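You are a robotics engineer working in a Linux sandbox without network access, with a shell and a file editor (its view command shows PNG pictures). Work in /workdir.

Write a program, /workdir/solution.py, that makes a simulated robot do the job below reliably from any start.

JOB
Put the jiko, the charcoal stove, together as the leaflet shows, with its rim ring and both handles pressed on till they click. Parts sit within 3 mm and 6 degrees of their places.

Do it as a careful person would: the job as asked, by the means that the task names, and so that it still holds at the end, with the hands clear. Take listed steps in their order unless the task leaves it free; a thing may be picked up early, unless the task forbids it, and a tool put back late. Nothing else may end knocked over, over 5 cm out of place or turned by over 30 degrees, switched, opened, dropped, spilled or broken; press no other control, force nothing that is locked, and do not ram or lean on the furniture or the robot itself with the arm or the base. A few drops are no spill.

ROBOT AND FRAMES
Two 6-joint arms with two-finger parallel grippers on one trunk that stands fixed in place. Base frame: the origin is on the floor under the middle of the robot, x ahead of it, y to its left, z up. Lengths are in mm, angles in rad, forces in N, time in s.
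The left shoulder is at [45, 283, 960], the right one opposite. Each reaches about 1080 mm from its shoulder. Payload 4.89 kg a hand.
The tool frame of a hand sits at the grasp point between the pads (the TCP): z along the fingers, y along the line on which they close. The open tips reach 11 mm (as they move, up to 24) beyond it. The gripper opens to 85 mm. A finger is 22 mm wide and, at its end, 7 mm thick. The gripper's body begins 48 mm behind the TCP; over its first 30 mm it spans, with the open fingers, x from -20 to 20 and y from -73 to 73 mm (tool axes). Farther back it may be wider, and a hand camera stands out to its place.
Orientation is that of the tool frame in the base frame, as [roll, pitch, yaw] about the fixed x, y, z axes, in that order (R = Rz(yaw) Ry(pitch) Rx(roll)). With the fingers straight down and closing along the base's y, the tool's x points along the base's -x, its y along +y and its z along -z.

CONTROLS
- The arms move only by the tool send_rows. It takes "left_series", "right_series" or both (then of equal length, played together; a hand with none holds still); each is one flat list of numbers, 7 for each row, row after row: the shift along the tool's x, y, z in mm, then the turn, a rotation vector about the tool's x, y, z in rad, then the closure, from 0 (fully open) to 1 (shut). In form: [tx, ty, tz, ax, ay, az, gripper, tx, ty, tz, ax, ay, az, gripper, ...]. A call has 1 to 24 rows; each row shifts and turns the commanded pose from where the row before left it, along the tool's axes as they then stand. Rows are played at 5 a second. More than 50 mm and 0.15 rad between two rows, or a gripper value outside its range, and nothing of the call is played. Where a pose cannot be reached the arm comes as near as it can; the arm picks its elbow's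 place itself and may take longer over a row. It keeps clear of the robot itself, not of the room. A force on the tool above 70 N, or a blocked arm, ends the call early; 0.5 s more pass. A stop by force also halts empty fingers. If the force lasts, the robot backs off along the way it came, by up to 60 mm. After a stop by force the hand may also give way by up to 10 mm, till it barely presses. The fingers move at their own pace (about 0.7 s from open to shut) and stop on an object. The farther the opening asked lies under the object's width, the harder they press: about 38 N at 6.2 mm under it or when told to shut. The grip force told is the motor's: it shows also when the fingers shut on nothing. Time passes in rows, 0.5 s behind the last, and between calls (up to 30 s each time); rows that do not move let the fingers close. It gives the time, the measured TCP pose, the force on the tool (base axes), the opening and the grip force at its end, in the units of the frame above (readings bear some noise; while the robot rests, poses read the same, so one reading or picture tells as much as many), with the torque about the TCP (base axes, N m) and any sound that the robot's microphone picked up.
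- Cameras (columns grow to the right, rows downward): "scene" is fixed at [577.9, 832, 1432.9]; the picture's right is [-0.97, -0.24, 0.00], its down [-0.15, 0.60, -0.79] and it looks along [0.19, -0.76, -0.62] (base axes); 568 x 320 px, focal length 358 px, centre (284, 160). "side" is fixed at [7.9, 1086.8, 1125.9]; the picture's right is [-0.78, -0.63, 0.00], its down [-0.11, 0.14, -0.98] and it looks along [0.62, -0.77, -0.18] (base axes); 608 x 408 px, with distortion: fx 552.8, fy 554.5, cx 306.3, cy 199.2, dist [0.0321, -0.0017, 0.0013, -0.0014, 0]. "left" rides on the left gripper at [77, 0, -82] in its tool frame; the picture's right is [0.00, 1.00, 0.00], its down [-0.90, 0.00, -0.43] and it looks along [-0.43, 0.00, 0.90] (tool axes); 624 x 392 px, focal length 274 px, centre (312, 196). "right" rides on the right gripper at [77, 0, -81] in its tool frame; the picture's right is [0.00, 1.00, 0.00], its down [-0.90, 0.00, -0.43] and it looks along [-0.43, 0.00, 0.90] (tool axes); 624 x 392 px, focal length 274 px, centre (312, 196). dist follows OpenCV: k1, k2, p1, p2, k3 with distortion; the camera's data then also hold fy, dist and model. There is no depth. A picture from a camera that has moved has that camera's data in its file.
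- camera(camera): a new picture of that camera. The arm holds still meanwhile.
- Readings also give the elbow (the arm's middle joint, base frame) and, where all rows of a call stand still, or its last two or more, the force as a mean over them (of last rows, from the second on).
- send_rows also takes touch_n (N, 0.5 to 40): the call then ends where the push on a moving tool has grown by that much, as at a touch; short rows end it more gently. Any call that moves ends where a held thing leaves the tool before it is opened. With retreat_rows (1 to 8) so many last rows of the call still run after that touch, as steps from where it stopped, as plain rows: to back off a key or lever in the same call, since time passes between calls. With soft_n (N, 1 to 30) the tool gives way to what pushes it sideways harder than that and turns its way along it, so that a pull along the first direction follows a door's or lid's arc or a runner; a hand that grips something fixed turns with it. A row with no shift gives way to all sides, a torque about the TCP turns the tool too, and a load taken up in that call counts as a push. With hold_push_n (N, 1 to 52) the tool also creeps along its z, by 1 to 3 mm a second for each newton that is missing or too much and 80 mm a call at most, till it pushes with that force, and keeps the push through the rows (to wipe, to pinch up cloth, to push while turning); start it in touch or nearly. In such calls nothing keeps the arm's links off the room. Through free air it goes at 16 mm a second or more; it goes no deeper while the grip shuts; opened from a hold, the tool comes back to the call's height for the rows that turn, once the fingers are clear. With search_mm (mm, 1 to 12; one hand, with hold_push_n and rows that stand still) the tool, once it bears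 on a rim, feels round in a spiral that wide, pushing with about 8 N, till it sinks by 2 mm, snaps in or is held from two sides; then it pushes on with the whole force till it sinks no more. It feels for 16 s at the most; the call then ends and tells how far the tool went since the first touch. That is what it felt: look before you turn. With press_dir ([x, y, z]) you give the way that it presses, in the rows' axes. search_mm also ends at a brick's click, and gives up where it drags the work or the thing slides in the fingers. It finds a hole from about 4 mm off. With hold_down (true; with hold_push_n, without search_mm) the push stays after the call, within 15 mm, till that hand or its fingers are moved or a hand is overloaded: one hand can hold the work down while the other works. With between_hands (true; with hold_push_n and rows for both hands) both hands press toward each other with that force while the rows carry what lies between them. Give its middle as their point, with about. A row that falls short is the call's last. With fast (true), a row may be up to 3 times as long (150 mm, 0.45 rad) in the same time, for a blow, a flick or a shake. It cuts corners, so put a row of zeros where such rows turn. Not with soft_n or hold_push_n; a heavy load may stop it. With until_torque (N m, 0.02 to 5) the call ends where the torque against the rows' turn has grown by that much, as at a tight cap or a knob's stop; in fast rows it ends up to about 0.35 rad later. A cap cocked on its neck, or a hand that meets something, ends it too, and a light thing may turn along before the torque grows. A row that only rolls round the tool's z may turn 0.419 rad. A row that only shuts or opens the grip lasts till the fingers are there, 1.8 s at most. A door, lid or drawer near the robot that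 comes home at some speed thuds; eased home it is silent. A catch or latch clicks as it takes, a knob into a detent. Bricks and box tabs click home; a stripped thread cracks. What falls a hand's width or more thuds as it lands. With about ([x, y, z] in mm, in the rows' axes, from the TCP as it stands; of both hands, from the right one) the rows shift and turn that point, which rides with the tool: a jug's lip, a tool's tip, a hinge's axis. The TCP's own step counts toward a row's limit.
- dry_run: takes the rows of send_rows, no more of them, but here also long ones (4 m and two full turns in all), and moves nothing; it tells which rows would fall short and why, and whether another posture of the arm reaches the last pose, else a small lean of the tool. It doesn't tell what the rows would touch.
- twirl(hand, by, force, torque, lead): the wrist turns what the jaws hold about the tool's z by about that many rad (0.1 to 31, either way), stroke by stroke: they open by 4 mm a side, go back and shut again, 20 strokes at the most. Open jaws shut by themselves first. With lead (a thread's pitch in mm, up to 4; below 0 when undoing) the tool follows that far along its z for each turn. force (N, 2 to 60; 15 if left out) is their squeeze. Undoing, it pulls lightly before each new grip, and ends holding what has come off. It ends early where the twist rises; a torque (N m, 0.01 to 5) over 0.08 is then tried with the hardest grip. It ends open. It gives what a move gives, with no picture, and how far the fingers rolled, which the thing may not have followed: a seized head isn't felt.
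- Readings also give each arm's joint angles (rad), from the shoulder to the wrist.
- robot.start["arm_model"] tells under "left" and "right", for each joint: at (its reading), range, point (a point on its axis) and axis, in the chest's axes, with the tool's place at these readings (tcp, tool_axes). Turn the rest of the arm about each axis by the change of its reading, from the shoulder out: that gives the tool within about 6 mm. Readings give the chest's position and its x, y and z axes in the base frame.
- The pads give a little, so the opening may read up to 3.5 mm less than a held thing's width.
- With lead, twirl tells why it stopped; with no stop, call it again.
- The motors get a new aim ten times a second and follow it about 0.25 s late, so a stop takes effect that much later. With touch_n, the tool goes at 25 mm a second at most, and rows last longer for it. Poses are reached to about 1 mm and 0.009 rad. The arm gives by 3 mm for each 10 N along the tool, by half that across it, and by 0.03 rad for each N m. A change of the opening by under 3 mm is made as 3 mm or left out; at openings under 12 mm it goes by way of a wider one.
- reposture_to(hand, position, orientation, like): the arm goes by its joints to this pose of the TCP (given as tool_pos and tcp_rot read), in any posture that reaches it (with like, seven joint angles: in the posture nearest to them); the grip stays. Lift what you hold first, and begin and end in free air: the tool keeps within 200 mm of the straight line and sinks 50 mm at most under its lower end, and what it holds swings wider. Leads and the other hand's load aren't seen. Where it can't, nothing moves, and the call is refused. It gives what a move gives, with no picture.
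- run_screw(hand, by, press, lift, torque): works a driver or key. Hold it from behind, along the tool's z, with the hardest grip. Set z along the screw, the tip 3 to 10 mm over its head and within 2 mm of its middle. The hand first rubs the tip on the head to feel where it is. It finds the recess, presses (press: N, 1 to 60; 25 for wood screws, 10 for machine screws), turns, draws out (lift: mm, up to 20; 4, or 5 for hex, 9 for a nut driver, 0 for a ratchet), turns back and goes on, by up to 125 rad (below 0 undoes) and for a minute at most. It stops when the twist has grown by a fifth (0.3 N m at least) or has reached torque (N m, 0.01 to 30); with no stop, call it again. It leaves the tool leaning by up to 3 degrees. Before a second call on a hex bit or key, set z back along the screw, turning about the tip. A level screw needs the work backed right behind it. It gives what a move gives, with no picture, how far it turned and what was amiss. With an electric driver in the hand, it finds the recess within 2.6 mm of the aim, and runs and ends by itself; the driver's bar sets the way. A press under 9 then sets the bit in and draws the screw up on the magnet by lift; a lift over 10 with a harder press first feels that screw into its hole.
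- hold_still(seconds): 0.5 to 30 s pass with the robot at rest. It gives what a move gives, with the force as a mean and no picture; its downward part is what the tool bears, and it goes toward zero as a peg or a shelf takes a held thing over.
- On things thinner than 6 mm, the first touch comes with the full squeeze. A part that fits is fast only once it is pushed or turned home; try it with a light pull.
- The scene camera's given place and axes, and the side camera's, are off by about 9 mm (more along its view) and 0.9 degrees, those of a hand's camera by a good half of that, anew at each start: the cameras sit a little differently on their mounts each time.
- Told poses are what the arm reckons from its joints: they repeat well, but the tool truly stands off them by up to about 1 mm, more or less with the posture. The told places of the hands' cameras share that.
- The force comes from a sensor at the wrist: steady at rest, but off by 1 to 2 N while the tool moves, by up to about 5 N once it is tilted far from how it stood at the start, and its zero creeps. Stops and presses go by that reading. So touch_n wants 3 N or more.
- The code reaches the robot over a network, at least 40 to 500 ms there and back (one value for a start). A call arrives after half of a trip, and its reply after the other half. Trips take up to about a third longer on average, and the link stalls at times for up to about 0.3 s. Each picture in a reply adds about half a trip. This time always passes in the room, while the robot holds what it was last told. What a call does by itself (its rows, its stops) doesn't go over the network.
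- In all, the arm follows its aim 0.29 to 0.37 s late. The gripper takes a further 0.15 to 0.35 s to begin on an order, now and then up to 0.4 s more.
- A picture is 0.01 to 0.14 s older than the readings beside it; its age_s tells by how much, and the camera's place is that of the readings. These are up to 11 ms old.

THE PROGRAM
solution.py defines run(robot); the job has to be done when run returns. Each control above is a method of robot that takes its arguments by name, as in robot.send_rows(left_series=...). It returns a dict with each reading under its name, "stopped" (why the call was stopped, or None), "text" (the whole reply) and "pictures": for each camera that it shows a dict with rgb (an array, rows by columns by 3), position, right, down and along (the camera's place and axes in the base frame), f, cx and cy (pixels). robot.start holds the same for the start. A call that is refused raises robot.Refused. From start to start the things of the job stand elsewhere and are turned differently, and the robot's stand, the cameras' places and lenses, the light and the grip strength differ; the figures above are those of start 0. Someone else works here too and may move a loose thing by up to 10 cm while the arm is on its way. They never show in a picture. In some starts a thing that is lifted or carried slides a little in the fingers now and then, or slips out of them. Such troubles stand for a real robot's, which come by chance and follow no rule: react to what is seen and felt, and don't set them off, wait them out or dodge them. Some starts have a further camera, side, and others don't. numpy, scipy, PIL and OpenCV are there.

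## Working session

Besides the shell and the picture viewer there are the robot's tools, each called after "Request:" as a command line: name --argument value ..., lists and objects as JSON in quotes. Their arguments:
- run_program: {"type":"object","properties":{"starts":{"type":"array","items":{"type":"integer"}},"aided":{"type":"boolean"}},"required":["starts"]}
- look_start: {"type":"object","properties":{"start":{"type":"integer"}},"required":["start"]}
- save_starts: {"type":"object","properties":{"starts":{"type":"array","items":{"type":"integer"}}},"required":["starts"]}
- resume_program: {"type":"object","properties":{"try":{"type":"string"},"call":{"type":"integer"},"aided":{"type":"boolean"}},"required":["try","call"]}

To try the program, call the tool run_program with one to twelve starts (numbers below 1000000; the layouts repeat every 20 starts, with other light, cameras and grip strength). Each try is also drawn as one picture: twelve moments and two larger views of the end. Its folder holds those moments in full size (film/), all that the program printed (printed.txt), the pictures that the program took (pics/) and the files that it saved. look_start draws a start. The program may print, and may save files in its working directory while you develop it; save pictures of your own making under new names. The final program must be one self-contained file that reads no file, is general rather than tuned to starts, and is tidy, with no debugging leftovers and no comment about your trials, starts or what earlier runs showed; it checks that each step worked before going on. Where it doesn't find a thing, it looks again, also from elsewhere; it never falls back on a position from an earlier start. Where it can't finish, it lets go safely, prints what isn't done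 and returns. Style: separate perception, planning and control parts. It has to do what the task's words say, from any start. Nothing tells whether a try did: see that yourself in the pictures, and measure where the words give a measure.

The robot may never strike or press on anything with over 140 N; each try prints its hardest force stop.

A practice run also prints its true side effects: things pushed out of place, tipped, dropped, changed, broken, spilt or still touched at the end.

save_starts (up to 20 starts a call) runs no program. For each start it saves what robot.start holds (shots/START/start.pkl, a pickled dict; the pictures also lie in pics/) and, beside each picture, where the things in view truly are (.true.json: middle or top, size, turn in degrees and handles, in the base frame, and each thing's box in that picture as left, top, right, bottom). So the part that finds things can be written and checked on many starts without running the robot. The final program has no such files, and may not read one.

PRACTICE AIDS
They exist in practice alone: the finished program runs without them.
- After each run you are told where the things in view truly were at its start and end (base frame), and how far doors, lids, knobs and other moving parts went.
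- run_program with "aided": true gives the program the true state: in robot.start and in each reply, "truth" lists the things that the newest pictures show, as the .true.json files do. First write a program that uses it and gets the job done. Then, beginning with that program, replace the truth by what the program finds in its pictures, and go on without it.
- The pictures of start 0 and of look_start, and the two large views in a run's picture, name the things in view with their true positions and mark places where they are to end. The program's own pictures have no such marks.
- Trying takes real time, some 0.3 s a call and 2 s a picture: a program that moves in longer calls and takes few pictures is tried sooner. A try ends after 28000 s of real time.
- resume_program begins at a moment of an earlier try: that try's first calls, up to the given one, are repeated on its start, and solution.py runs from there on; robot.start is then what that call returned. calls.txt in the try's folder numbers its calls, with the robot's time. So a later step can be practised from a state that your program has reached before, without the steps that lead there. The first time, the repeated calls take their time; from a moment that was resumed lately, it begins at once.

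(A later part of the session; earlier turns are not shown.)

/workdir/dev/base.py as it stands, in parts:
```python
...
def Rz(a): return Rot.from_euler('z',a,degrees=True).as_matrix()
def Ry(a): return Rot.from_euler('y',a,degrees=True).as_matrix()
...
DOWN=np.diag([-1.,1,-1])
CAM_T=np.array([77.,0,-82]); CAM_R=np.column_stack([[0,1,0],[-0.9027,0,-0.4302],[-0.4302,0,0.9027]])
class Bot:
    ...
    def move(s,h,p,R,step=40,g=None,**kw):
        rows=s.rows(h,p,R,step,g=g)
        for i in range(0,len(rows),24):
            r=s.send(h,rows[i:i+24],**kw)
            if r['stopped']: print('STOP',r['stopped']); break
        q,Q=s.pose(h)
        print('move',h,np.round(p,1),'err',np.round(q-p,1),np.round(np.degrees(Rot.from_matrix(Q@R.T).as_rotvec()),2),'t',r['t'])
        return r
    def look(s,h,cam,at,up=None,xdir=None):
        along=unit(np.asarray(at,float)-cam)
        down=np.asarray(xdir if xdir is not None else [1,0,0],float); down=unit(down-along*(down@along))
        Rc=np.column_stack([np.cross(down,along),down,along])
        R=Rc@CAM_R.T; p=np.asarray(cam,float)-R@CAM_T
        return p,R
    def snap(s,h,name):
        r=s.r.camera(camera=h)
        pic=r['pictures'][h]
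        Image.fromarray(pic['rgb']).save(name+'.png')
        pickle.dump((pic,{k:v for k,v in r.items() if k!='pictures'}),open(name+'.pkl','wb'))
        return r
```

Request:
run_program --starts '[0]' --aided true

```text
start 0: the program ran to its end; ended at 8 s after 7 calls; force stops 0; side effects: none; picture: runs/002_start0/film.png
truly, at the start (base frame, mm): jiko body middle [911.0, 14.0, 799.0], turned -89.0 degrees; ash pan middle [718.0, -479.0, 759.0], turned -65.0 degrees; clay liner middle [880.0, -235.0, 786.0], turned -90.0 degrees; iron grate middle [690.0, -181.0, 764.0], turned -5.0 degrees; pot rest middle [709.0, 440.0, 781.0], turned -89.0 degrees; pot rest middle [711.0, 353.0, 781.0], turned -89.0 degrees; pot rest middle [712.0, 266.0, 781.0], turned -89.0 degrees; rim ring middle [872.0, 321.0, 763.0], turned 108.0 degrees; wooden handle middle [889.0, -379.0, 756.0], turned 81.0 degrees; wooden handle middle [862.0, -475.0, 747.0], turned -7.0 degrees; rim board middle [831.0, 358.0, 756.0], turned -89.0 degrees; liner board middle [830.0, -280.0, 756.0], turned -90.0 degrees
truly, at the end (base frame, mm): jiko body middle [911.0, 14.0, 799.0], turned -89.0 degrees; ash pan middle [718.0, -479.0, 759.0], turned -65.0 degrees; clay liner middle [880.0, -235.0, 786.0], turned -90.0 degrees; iron grate middle [690.0, -181.0, 764.0], turned -5.0 degrees; pot rest middle [709.0, 440.0, 781.0], turned -89.0 degrees; pot rest middle [711.0, 353.0, 781.0], turned -89.0 degrees; pot rest middle [712.0, 266.0, 781.0], turned -89.0 degrees; rim ring middle [872.0, 321.0, 763.0], turned 108.0 degrees; wooden handle middle [889.0, -379.0, 756.0], turned 81.0 degrees; wooden handle middle [862.0, -475.0, 747.0], turned -7.0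 degrees; leaflet middle [1161.0, 16.0, 873.0], turned -94.0 degrees
e': [60.0, 8.0, 65.0], 'yaw': -89.0, 'tilt': 1, 'foot_top_z': [748.0, 814.0]}, {'name': 'rim ring', 'centre': [872.0, 321.0, 763.0], 'size': [195.0, 195.0, 28.0], 'yaw': 108.0, 'tilt': 0, 'foot_top_z': [749.0, 777.0]}, {'name': 'wooden handle', 'centre': [889.0, -379.0, 756.0], 'size': [20.0, 80.0, 62.0], 'yaw': 81.0, 'tilt': 81, 'foot_top_z': [741.0, 770.0]}, {'name': 'wooden handle', 'centre': [862.0, -475.0, 747.0], 'size': [20.0, 80.0, 62.0], 'yaw': -7.0, 'tilt': 81, 'foot_top_z': [732.0, 761.0]}, {'name': 'rim board', 'centre': [831.0, 358.0, 756.0], 'size': [270.0, 320.0, 33.0], 'yaw': -89.0, 'tilt': 0, 'foot_top_z': [740.0, 773.0]}, {'name': 'liner board', 'centre': [830.0, -280.0, 756.0], 'size': [280.0, 320.0, 33.0], 'yaw': -90.0, 'tilt': 0, 'foot_top_z': [740.0, 773.0]}]
move left [ 624  300 1100] err [-0.4  0.5  0. ] [-0.09 -0.06 -0.02] t 1.4
t: 1.4
left_tool_pos: [623.6, 300.5, 1100.0]
left_tcp_rot: [-3.14, 0.001, -3.142]
left_force: [0.6, -0.2, 0.0]
left_wrist_torque: [0.03, 0.08, 0.01]
left_width: 85.3
left_gripper_force: 0.0
left_joint angles: [-0.026, 0.166, 0.0, 1.501, 1.665, 1.569, -0.026]
left_elbow: [130.0, 414.9, 1379.0]
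right_tool_pos: [532.1, -175.8, 1062.4]
right_tcp_rot: [-3.142, 0.0, 3.141]
right_force: [0.2, 0.3, 0.3]
right_wrist_torque: [-0.04, 0.03, -0.01]
right_width: 85.3
right_gripper_force: 0.1
right_joint angles: [0.222, 0.072, 0.0, 1.703, 1.773, 1.569, 0.222]
right_elbow: [88.1, -406.1, 1384.1]
left joints allow a turn about the tool's z of: [2.967, -2.967]
chest position: [-0.0, 0.2, 960.0]
chest axes: [[1.0, 0.0001, 0.0], [-0.0001, 1.0, -0.0001], [0.0, 0.0001, 1.0]]
['stopped', 'text', 't', 'left_tool_pos', 'left_tcp_rot', 'left_force', 'left_wrist_torque', 'left_width', 'left_gripper_force', 'left_joint angles', 'left_elbow', 'right_tool_pos', 'right_tcp_rot', 'right_force', 'right_wrist_torque', 'right_width', 'right_gripper_force', 'right_joint angles', 'right_elbow', "left joints allow a turn about the tool's z of", 'chest position', 'chest axes', 'truth', 'pictures']
[]
move right [ 560 -350 1100] err [-0.3 -0.4 -0.1] [ 0.21 -0.   -0.02] t 3.1
[ 908.09667947   26.72434305 1089.07088264] [[-0.85817342  0.03028913  0.51240642]
 [ 0.02600526  0.99954118 -0.01552747]
 [-0.51264163  0.         -0.85856735]]
move left [ 908.1   26.7 1089.1] err [-0.6  0.3 -0.8] [0.04 0.36 0.06] t 5.9
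taken
['stopped', 'text', 'taken', 'truth', 'pictures']
move left [1008.4   25.3 1050.2] err [-43.3   1.6  15.5] [-0.17  0.16  0.17] t 7.4
```

```bash
cd /workdir; ls -R runs/002_start0; cat runs/002_start0/calls.txt; python3 -c "
from PIL import Image
import glob
for n in ['leaf0','leaf1']:
    f=glob.glob('runs/002_start0/**/'+n+'.png',recursive=True)[0]
    Image.open(f).rotate(180).resize((1872,1176),Image.LANCZOS).save(n+'_big.png')
"
```

```text
runs/002_start0:
calls.txt
film
film.png
leaf0.pkl
leaf0.png
leaf1.pkl
leaf1.png
pics
printed.txt
sc.pkl
sc.png
solution.py

runs/002_start0/film:
00_0s.png
01_0s.png
02_6s.png
03_6s.png
04_6s.png
05_6s.png
06_8s.png
07_8s.png
08_8s.png
09_8s.png
10_8s.png
11_8s.png

runs/002_start0/pics:
000_left.json
000_left.png
000_right.json
000_right.png
000_scene.json
000_scene.png
000_side.json
000_side.png
005_left.json
005_left.png
007_left.json
007_left.png
008_scene.json
008_scene.png
1 1.4 s send_rows
2 3.1 s send_rows
3 5.9 s send_rows
4 6.0 s camera
5 7.4 s send_rows
6 7.5 s camera
7 7.8 s camera
```

View /workdir/leaf1_big.png

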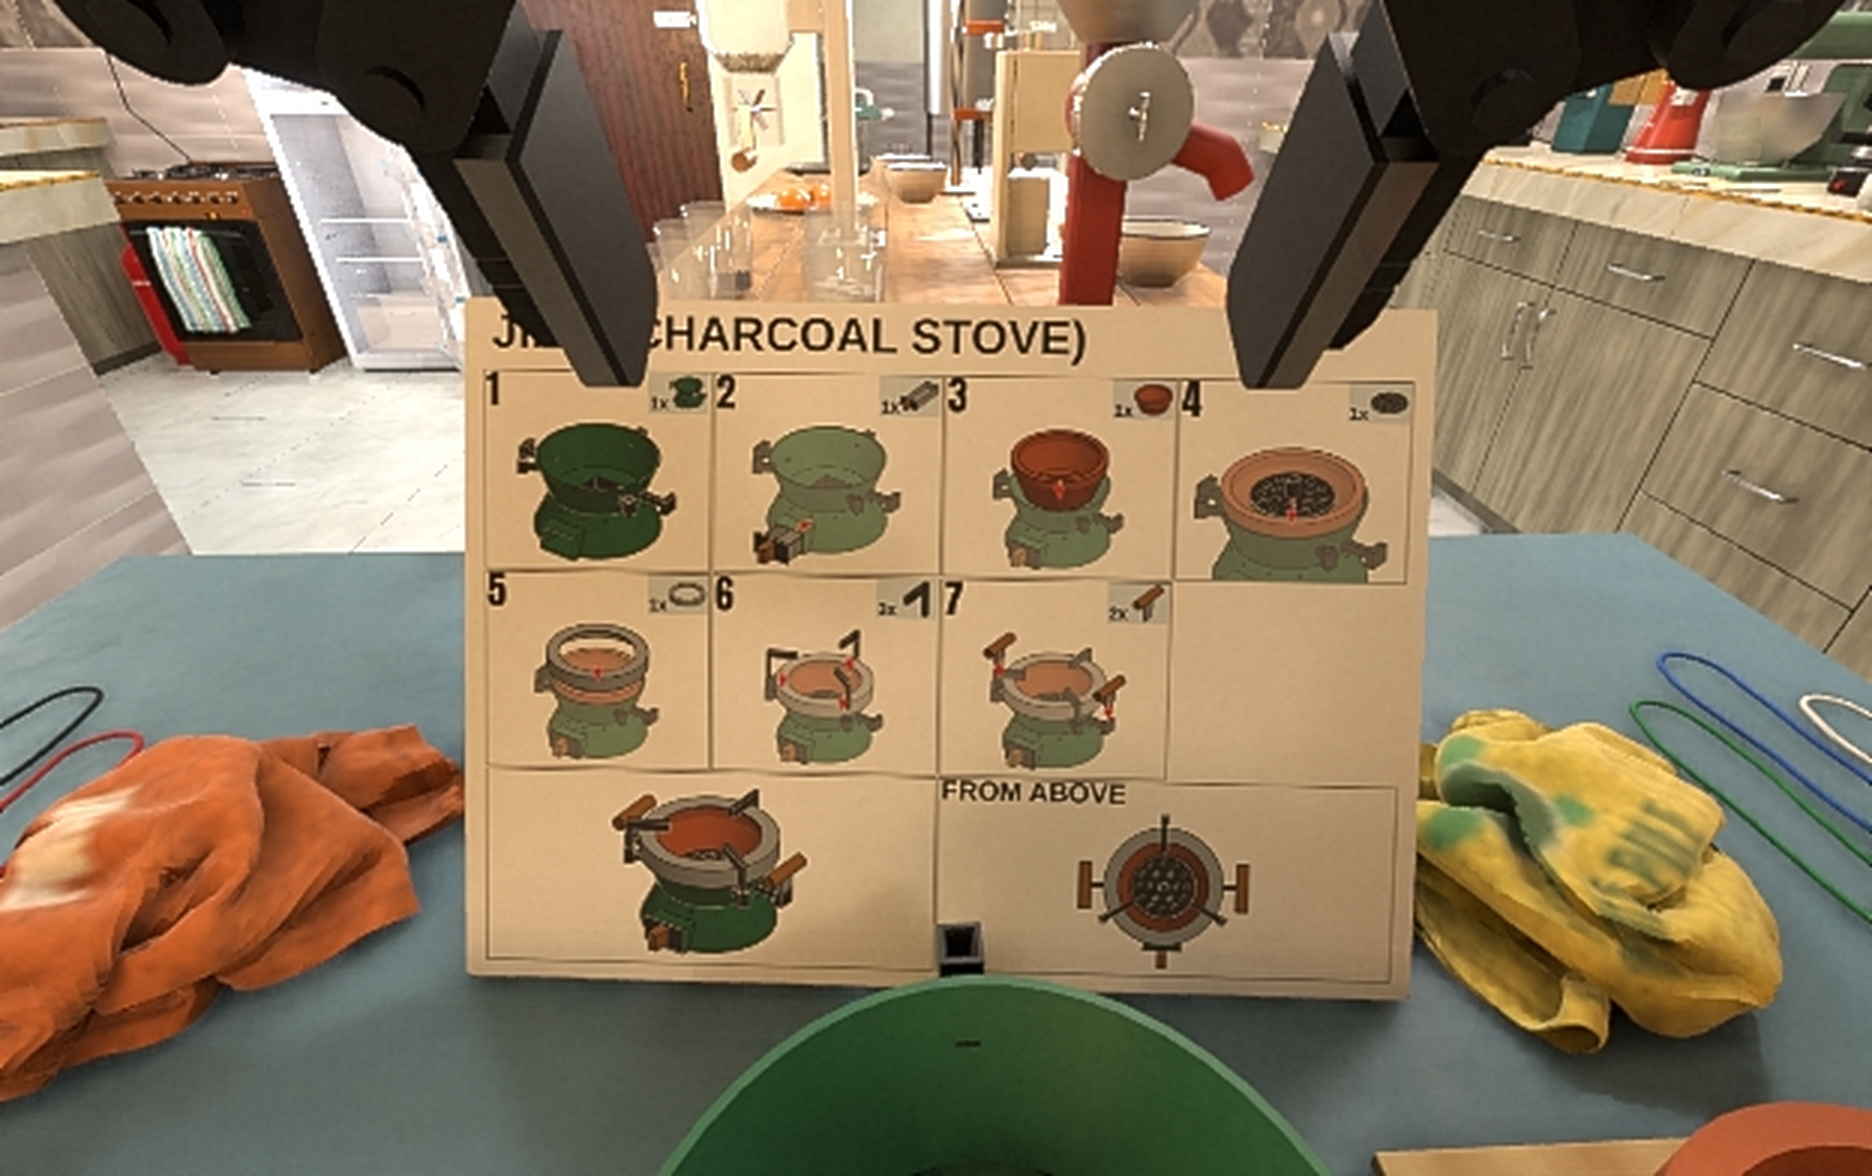

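View /workdir/runs/002_start0/film.png

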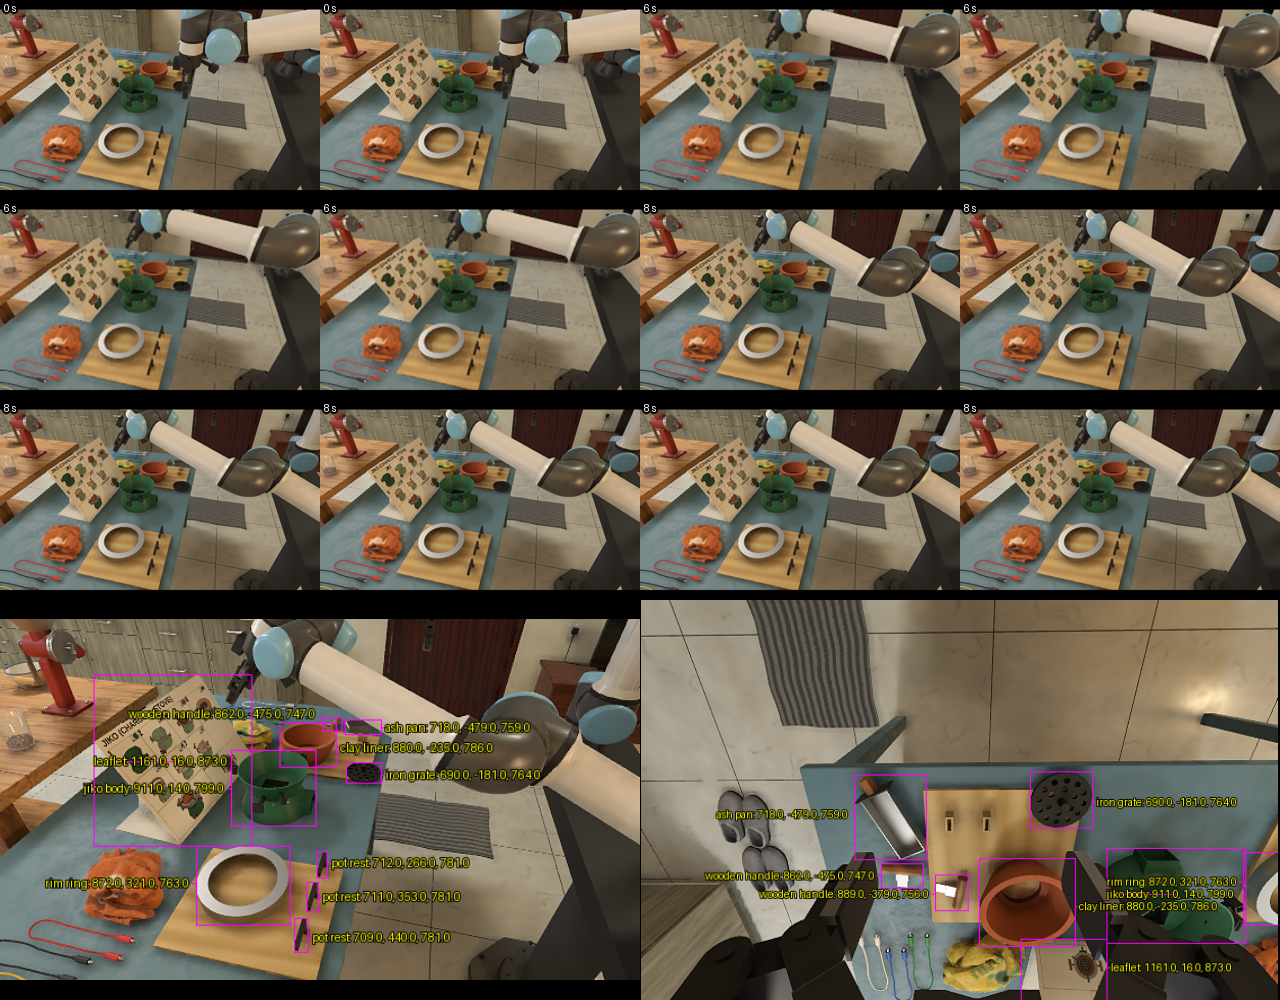

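```bash
cd /workdir && cat >> dev/base.py <<'E'

LIM=np.array([[-2.967,2.967],[-1.658,1.954],[0.035,2.862],[-1.152,4.764],[0.05,2.967],[-3.054,3.054]])
def ik(h,p,R):
    M=np.diag([1.,-1,1]) if h=='left' else np.eye(3)
    p=M@np.asarray(p,float); R=M@R@M
    W=p-242*R[:,2]-np.array([60,-420,960.])
    r=np.hypot(W[0],W[1])
    if r<140: return None
    q0=np.arctan2(W[1],W[0])-np.arcsin(134/r)
    phi,d,q6=Rot.from_matrix(Rz(-np.degrees(q0))@R@DOWN).as_euler('YXZ')
    u=np.sqrt(r*r-134**2)-100*np.cos(phi); v=W[2]+100*np.sin(phi)
    c=(u*u+v*v-425**2-392**2)/(2*425*392)
    if abs(c)>1: return None
    q3=np.arccos(c); q1=np.arctan2(u,v)-np.arctan2(392*np.sin(q3),425+392*c)
    return np.array([q0,q1,q3,q1+q3-phi,np.pi/2-d,-q6])
def ok(h,p,R,m=0.15):
    q=ik(h,p,R)
    return q is not None and np.all(q>LIM[:,0]+m) and np.all(q<LIM[:,1]-0.03)
E
cat > dev/e2.py <<'E'
def run(robot):
    b=Bot(robot)
    T={}
    for t in robot.start['truth']: T.setdefault(t['name'],[]).append(np.array(t['centre'],float))
    def view(h,name,at,dist,az,el,xd=None):
        d=np.array([np.cos(np.radians(az))*np.cos(np.radians(el)),np.sin(np.radians(az))*np.cos(np.radians(el)),-np.sin(np.radians(el))])
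        hd=np.array([np.cos(np.radians(az)),np.sin(np.radians(az)),0])
        xdir=hd*np.sin(np.radians(el))+np.array([0,0,1])*np.cos(np.radians(el))
        p,R=b.look(h,at-d*dist,at,xdir=xdir)
        R2=R@Ry(-8); cam=at-d*dist; p=cam-R2@CAM_T; R=R2
        if not ok(h,p,R): print('unreach',name); return
        b.move(h,p,R); b.snap(h,name)
    b.move('right',[560,-400,1100],DOWN)
    B=T['jiko body'][0]
    view('left','body0',B+[-15,0,40],230,0,90)
    view('left','body1',B+[-15,0,0],260,0,55)
    view('left','body2',B+[-15,0,0],280,0,25)
    view('left','body3',B+[-15,0,0],300,-45,35)
    view('left','body4',B+[-15,0,0],300,-90,35)
    view('left','body5',B+[-15,100,30],190,-90,65)
    view('left','ring0',T['rim ring'][0],260,0,85)
    view('left','ring1',T['rim ring'][0],260,0,45)
    view('left','rest0',T['pot rest'][1],200,0,80)
    view('left','rest1',T['pot rest'][1],200,0,30)
    b.move('left',[560,400,1100],DOWN)
    view('right','body6',B+[-15,0,0],300,45,35)
    view('right','body7',B+[-15,0,0],300,90,40)
    view('right','liner0',T['clay liner'][0],250,0,88)
    view('right','liner1',T['clay liner'][0],260,0,45)
    view('right','grate0',T['iron grate'][0],180,0,85)
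    view('right','grate1',T['iron grate'][0],180,0,35)
    view('right','h0',T['wooden handle'][0],170,0,85)
    view('right','h1',T['wooden handle'][0],170,0,40)
    view('right','h2',T['wooden handle'][1],170,0,85)
    view('right','pan0',T['ash pan'][0],200,0,85)
    view('right','pan1',T['ash pan'][0],220,60,50)
    view('right','pan2',T['ash pan'][0],220,-30,45)
E
cat dev/base.py dev/e2.py > solution.py
cd dev; python3 -c "
from base import *
print(ik('left',[624.3,225.3,1014.7],DOWN),ik('right',[532.1,-176.0,1062.3],DOWN))
print(ik('left',[624.3,225.3,1014.7],Rz(30)@DOWN),ik('right',[532.1,-176.0,1062.3],Rz(30)@DOWN))
print(Ry(-8)[:,2])
"
```

```text
[0.10583386 0.25414001 1.61346696 1.86760696 1.57079633 0.10583386] [0.22212555 0.07164742 1.70365727 1.77530469 1.57079633 0.22212555]
[0.10583386 0.25414001 1.61346696 1.86760696 1.57079633 0.62943263] [ 0.22212555  0.07164742  1.70365727  1.77530469  1.57079633 -0.30147322]
[-0.1391731  -0.          0.99026807]
```

Request:
run_program --starts '[1]' --aided true

```text
start 1: the program ran to its end; ended at 60 s after 42 calls; force stops 0; side effects: none; picture: runs/003_start1/film.png
truly, at the start (base frame, mm): jiko body middle [776.0, 44.0, 799.0], turned -97.0 degrees; ash pan middle [850.0, -442.0, 766.0], turned -160.0 degrees; clay liner middle [817.0, -228.0, 786.0], turned -85.0 degrees; iron grate middle [665.0, -211.0, 764.0], turned -85.0 degrees; pot rest middle [651.0, 431.0, 781.0], turned -83.0 degrees; pot rest middle [661.0, 344.0, 781.0], turned -83.0 degrees; pot rest middle [671.0, 258.0, 781.0], turned -83.0 degrees; rim ring middle [789.0, 420.0, 763.0], turned 0.0 degrees; wooden handle middle [629.0, -308.0, 756.0], turned 110.0 degrees; wooden handle middle [719.0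, -381.0, 756.0], turned -70.0 degrees; liner board middle [771.0, -278.0, 756.0], turned -85.0 degrees; rim board middle [780.0, 362.0, 756.0], turned -83.0 degrees
truly, at the end (base frame, mm): jiko body middle [776.0, 44.0, 799.0], turned -97.0 degrees; ash pan middle [850.0, -442.0, 766.0], turned -160.0 degrees; clay liner middle [817.0, -228.0, 786.0], turned -85.0 degrees; iron grate middle [665.0, -211.0, 764.0], turned -85.0 degrees; pot rest middle [651.0, 431.0, 781.0], turned -83.0 degrees; pot rest middle [661.0, 344.0, 781.0], turned -83.0 degrees; pot rest middle [671.0, 258.0, 781.0], turned -83.0 degrees; rim ring middle [789.0, 420.0, 763.0], turned 0.0 degrees; wooden handle middle [629.0, -308.0, 756.0], turned 110.0 degrees; wooden handle middle [719.0, -381.0, 756.0], turned -70.0 degrees; liner board middle [771.0, -278.0, 756.0], turned -85.0 degrees; green plug middle [998.0, -435.0, 746.0], turned -77.0 degrees; green plug middle [998.0, -473.0, 746.0], turned -79.0 degrees; white plug middle [998.0, -551.0, 746.0], turned -70.0 degrees; blue plug middle [1048.0, -493.0, 746.0], turned -75.0 degrees; white plug middle [998.0, -589.0, 746.0], turned -75.0 degrees
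move right [ 560 -400 1100] err [-0.5  0.2  0.1] [ 0.21 -0.11  0.02] t 2.0
unreach body0
move left [710.  44. 957.] err [-0.1 -0.2  0. ] [0.03 0.16 0.1 ] t 4.4
move left [619.7  44.  918.7] err [0.2 0.7 0.3] [-0.14 -0.15 -0.36] t 6.5
move left [665.7 139.3 952.9] err [-0.3  0.4 -0.1] [ 0.05 -0.31  0.24] t 8.9
move left [761.  178.7 952.9] err [-0.7 -0.4 -1. ] [-0.18  0.25 -0.01] t 11.4
move left [761.  137.2 930. ] err [ 0.8 -0.1  0.2] [ 0.19 -0.09  0.08] t 13.7
move left [823.8 420.  925.3] err [-0.1  0.5 -0.4] [ 0.09  0.24 -0.23] t 17.6
move left [711.3 420.  909.7] err [-0.3 -0.4 -0.4] [ 0.08 -0.27  0.13] t 20.1
move left [691.9 344.  886.6] err [-0.1  0.1  1.1] [-0.09  0.14  0.1 ] t 22.4
move left [600.  344.  872.6] err [ 0.1  0.2 -0.8] [-0.15 -0.05  0.07] t 25.1
move left [ 560  400 1100] err [ 1.2 -0.4 -0.1] [ 0.32 -0.   -0.09] t 28.5
move right [665.7 -51.3 952.9] err [ 0.2 -0.1 -0.2] [-0.17  0.06  0.01] t 31.3
move right [761.  -76.8 964.1] err [ 0.  -0.5  0.3] [ 0.08  0.08 -0.08] t 33.9
unreach liner0
move right [ 739.3 -228.   932.7] err [-0.  -0.3  0.1] [ 0.18 -0.1  -0.23] t 37.8
move right [ 706.8 -211.   846.6] err [ 0.  -0.2  0.1] [-0.31 -0.05  0.16] t 40.1
move right [ 628.6 -211.   849.1] err [0.  0.  0.2] [0.21 0.1  0.13] t 42.9
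move right [ 671.6 -308.   828.7] err [-0.1  0.  -0.2] [-0.09 -0.16 -0.07] t 45.7
move right [ 607.8 -308.   837.5] err [-0.5  0.2 -0.1] [-0.17  0.15 -0.14] t 48.2
move right [ 761.6 -381.   828.7] err [ 0.8  0.9 -0.2] [0.37 0.12 0.01] t 50.8
move right [ 890.  -442.   868.5] err [ 0.2 -0.1  1.1] [-0.2  -0.28  0.02] t 52.7
move right [ 830.6 -475.7  888.3] err [ 0.   0.1 -0.9] [0.14 0.14 0.22] t 55.9
move right [ 807.2 -417.3  884.4] err [-0.   0.4  0.8] [-0.09  0.01 -0.33] t 59.8
```

```bash
cd /workdir && cat > dev/mont.py <<'E'
import sys
from PIL import Image,ImageDraw
def mont(files,out,cols=2,scale=1.5,crop=None,rot=False):
    ims=[]
    for f in files:
        im=Image.open(f).convert('RGB')
        if crop: im=im.crop(crop)
        if rot: im=im.rotate(180)
        im=im.resize((int(im.width*scale),int(im.height*scale)),Image.BICUBIC)
        ImageDraw.Draw(im).text((4,4),f.split('/')[-1],fill=(255,255,0))
        ims.append(im)
    w=max(i.width for i in ims);h=max(i.height for i in ims)
    W=Image.new('RGB',(w*cols,h*((len(ims)+cols-1)//cols)))
    for i,im in enumerate(ims): W.paste(im,(i%cols*w,i//cols*h))
    W.save(out)
if __name__=='__main__':
    import argparse
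    a=argparse.ArgumentParser(); a.add_argument('files',nargs='+'); a.add_argument('-c',type=int,default=2); a.add_argument('-s',type=float,default=1.5); a.add_argument('--crop'); a.add_argument('-r',action='store_true'); a.add_argument('-o',default='/workdir/m.png')
    a=a.parse_args(); mont(a.files,a.o,a.c,a.s,tuple(map(int,a.crop.split(','))) if a.crop else None,a.r)
E
cd runs/003_start1; python3 ../../dev/mont.py body[1-6].png -r -c 3 -s 2 --crop 152,10,472,300
```

```text
(no output)
```

View /workdir/m.png

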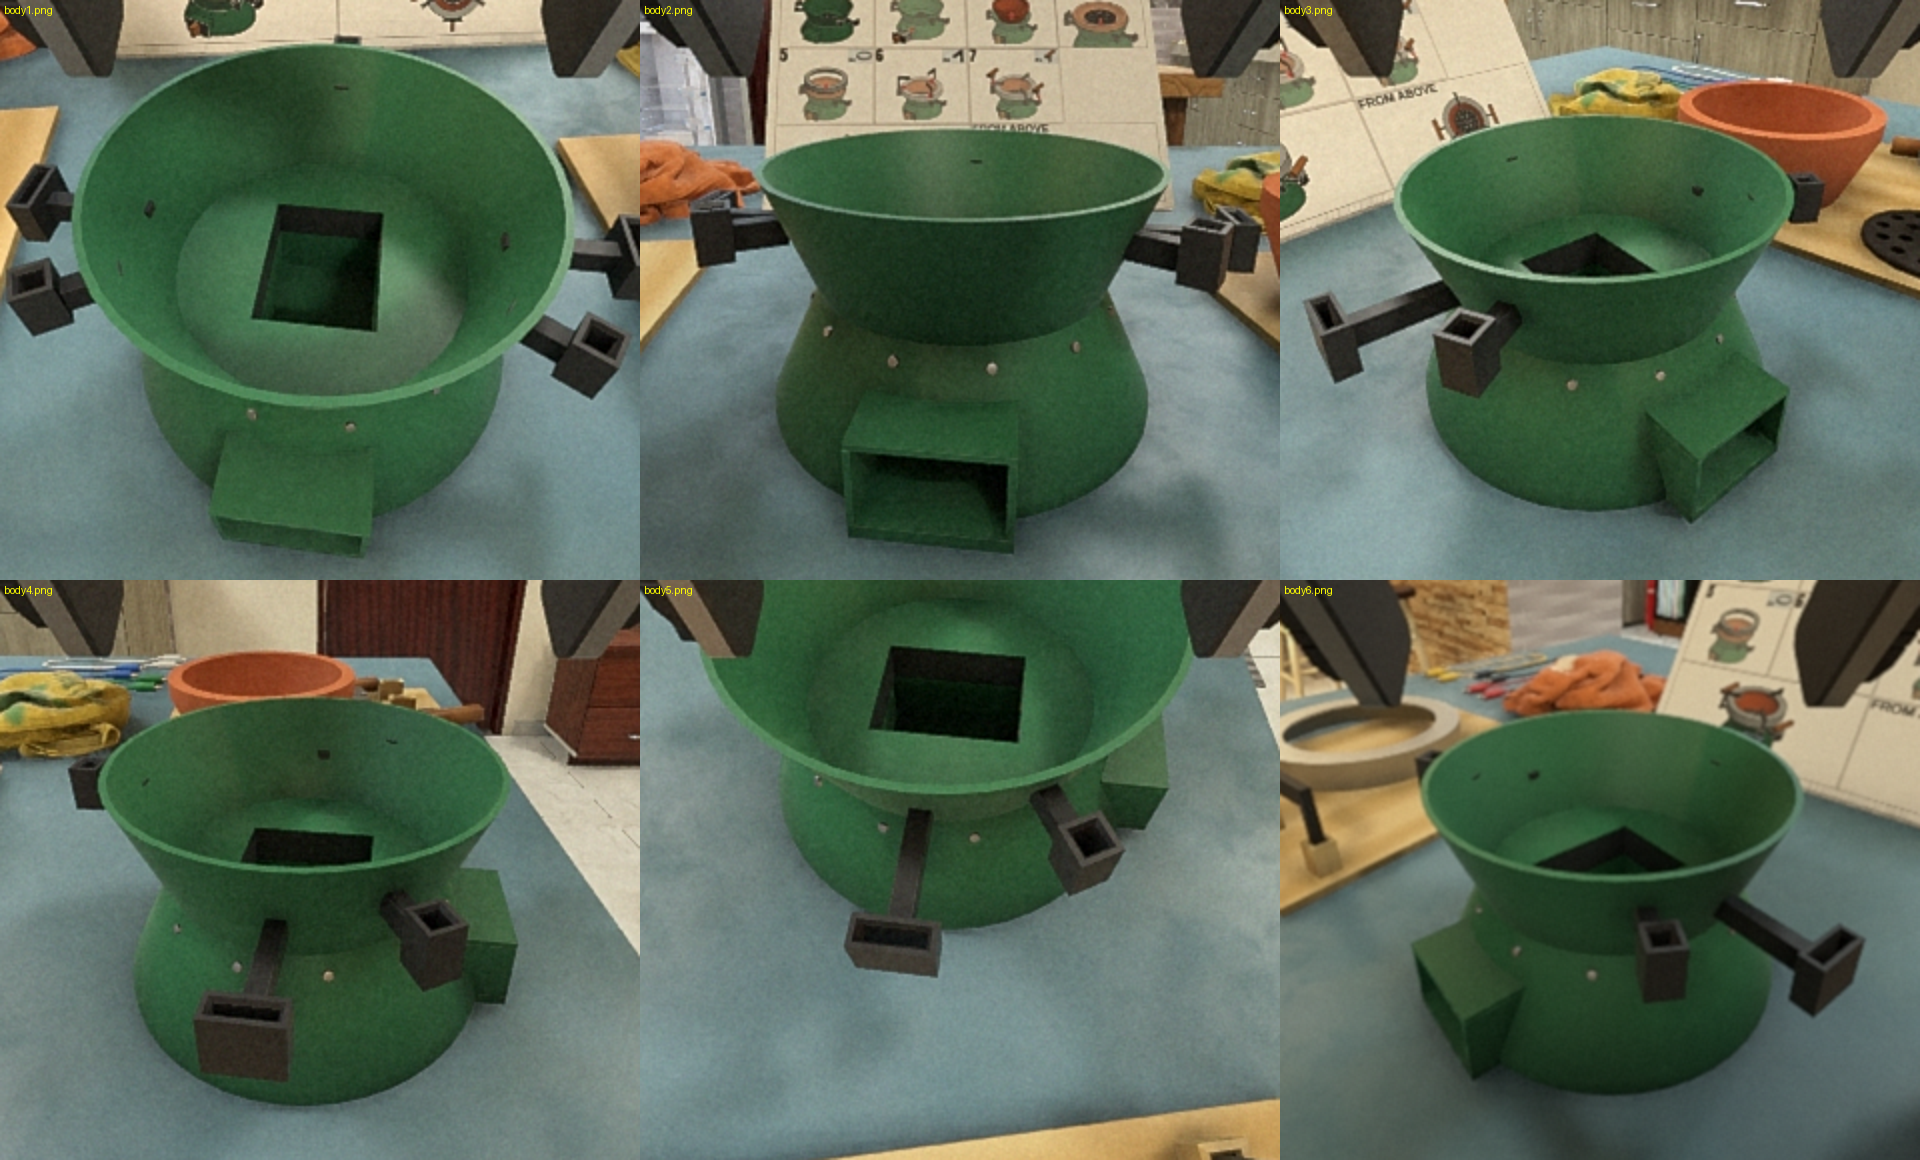

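```bash
cd /workdir/runs/003_start1; python3 ../../dev/mont.py ring0.png ring1.png rest0.png rest1.png liner1.png grate0.png -r -c 3 -s 2 --crop 152,10,472,300 -o /workdir/m1.png;  python3 ../../dev/mont.py grate1.png h0.png h1.png pan0.png pan1.png pan2.png -r -c 3 -s 2 --crop 152,10,472,300 -o /workdir/m2.png
```

```text
(no output)
```

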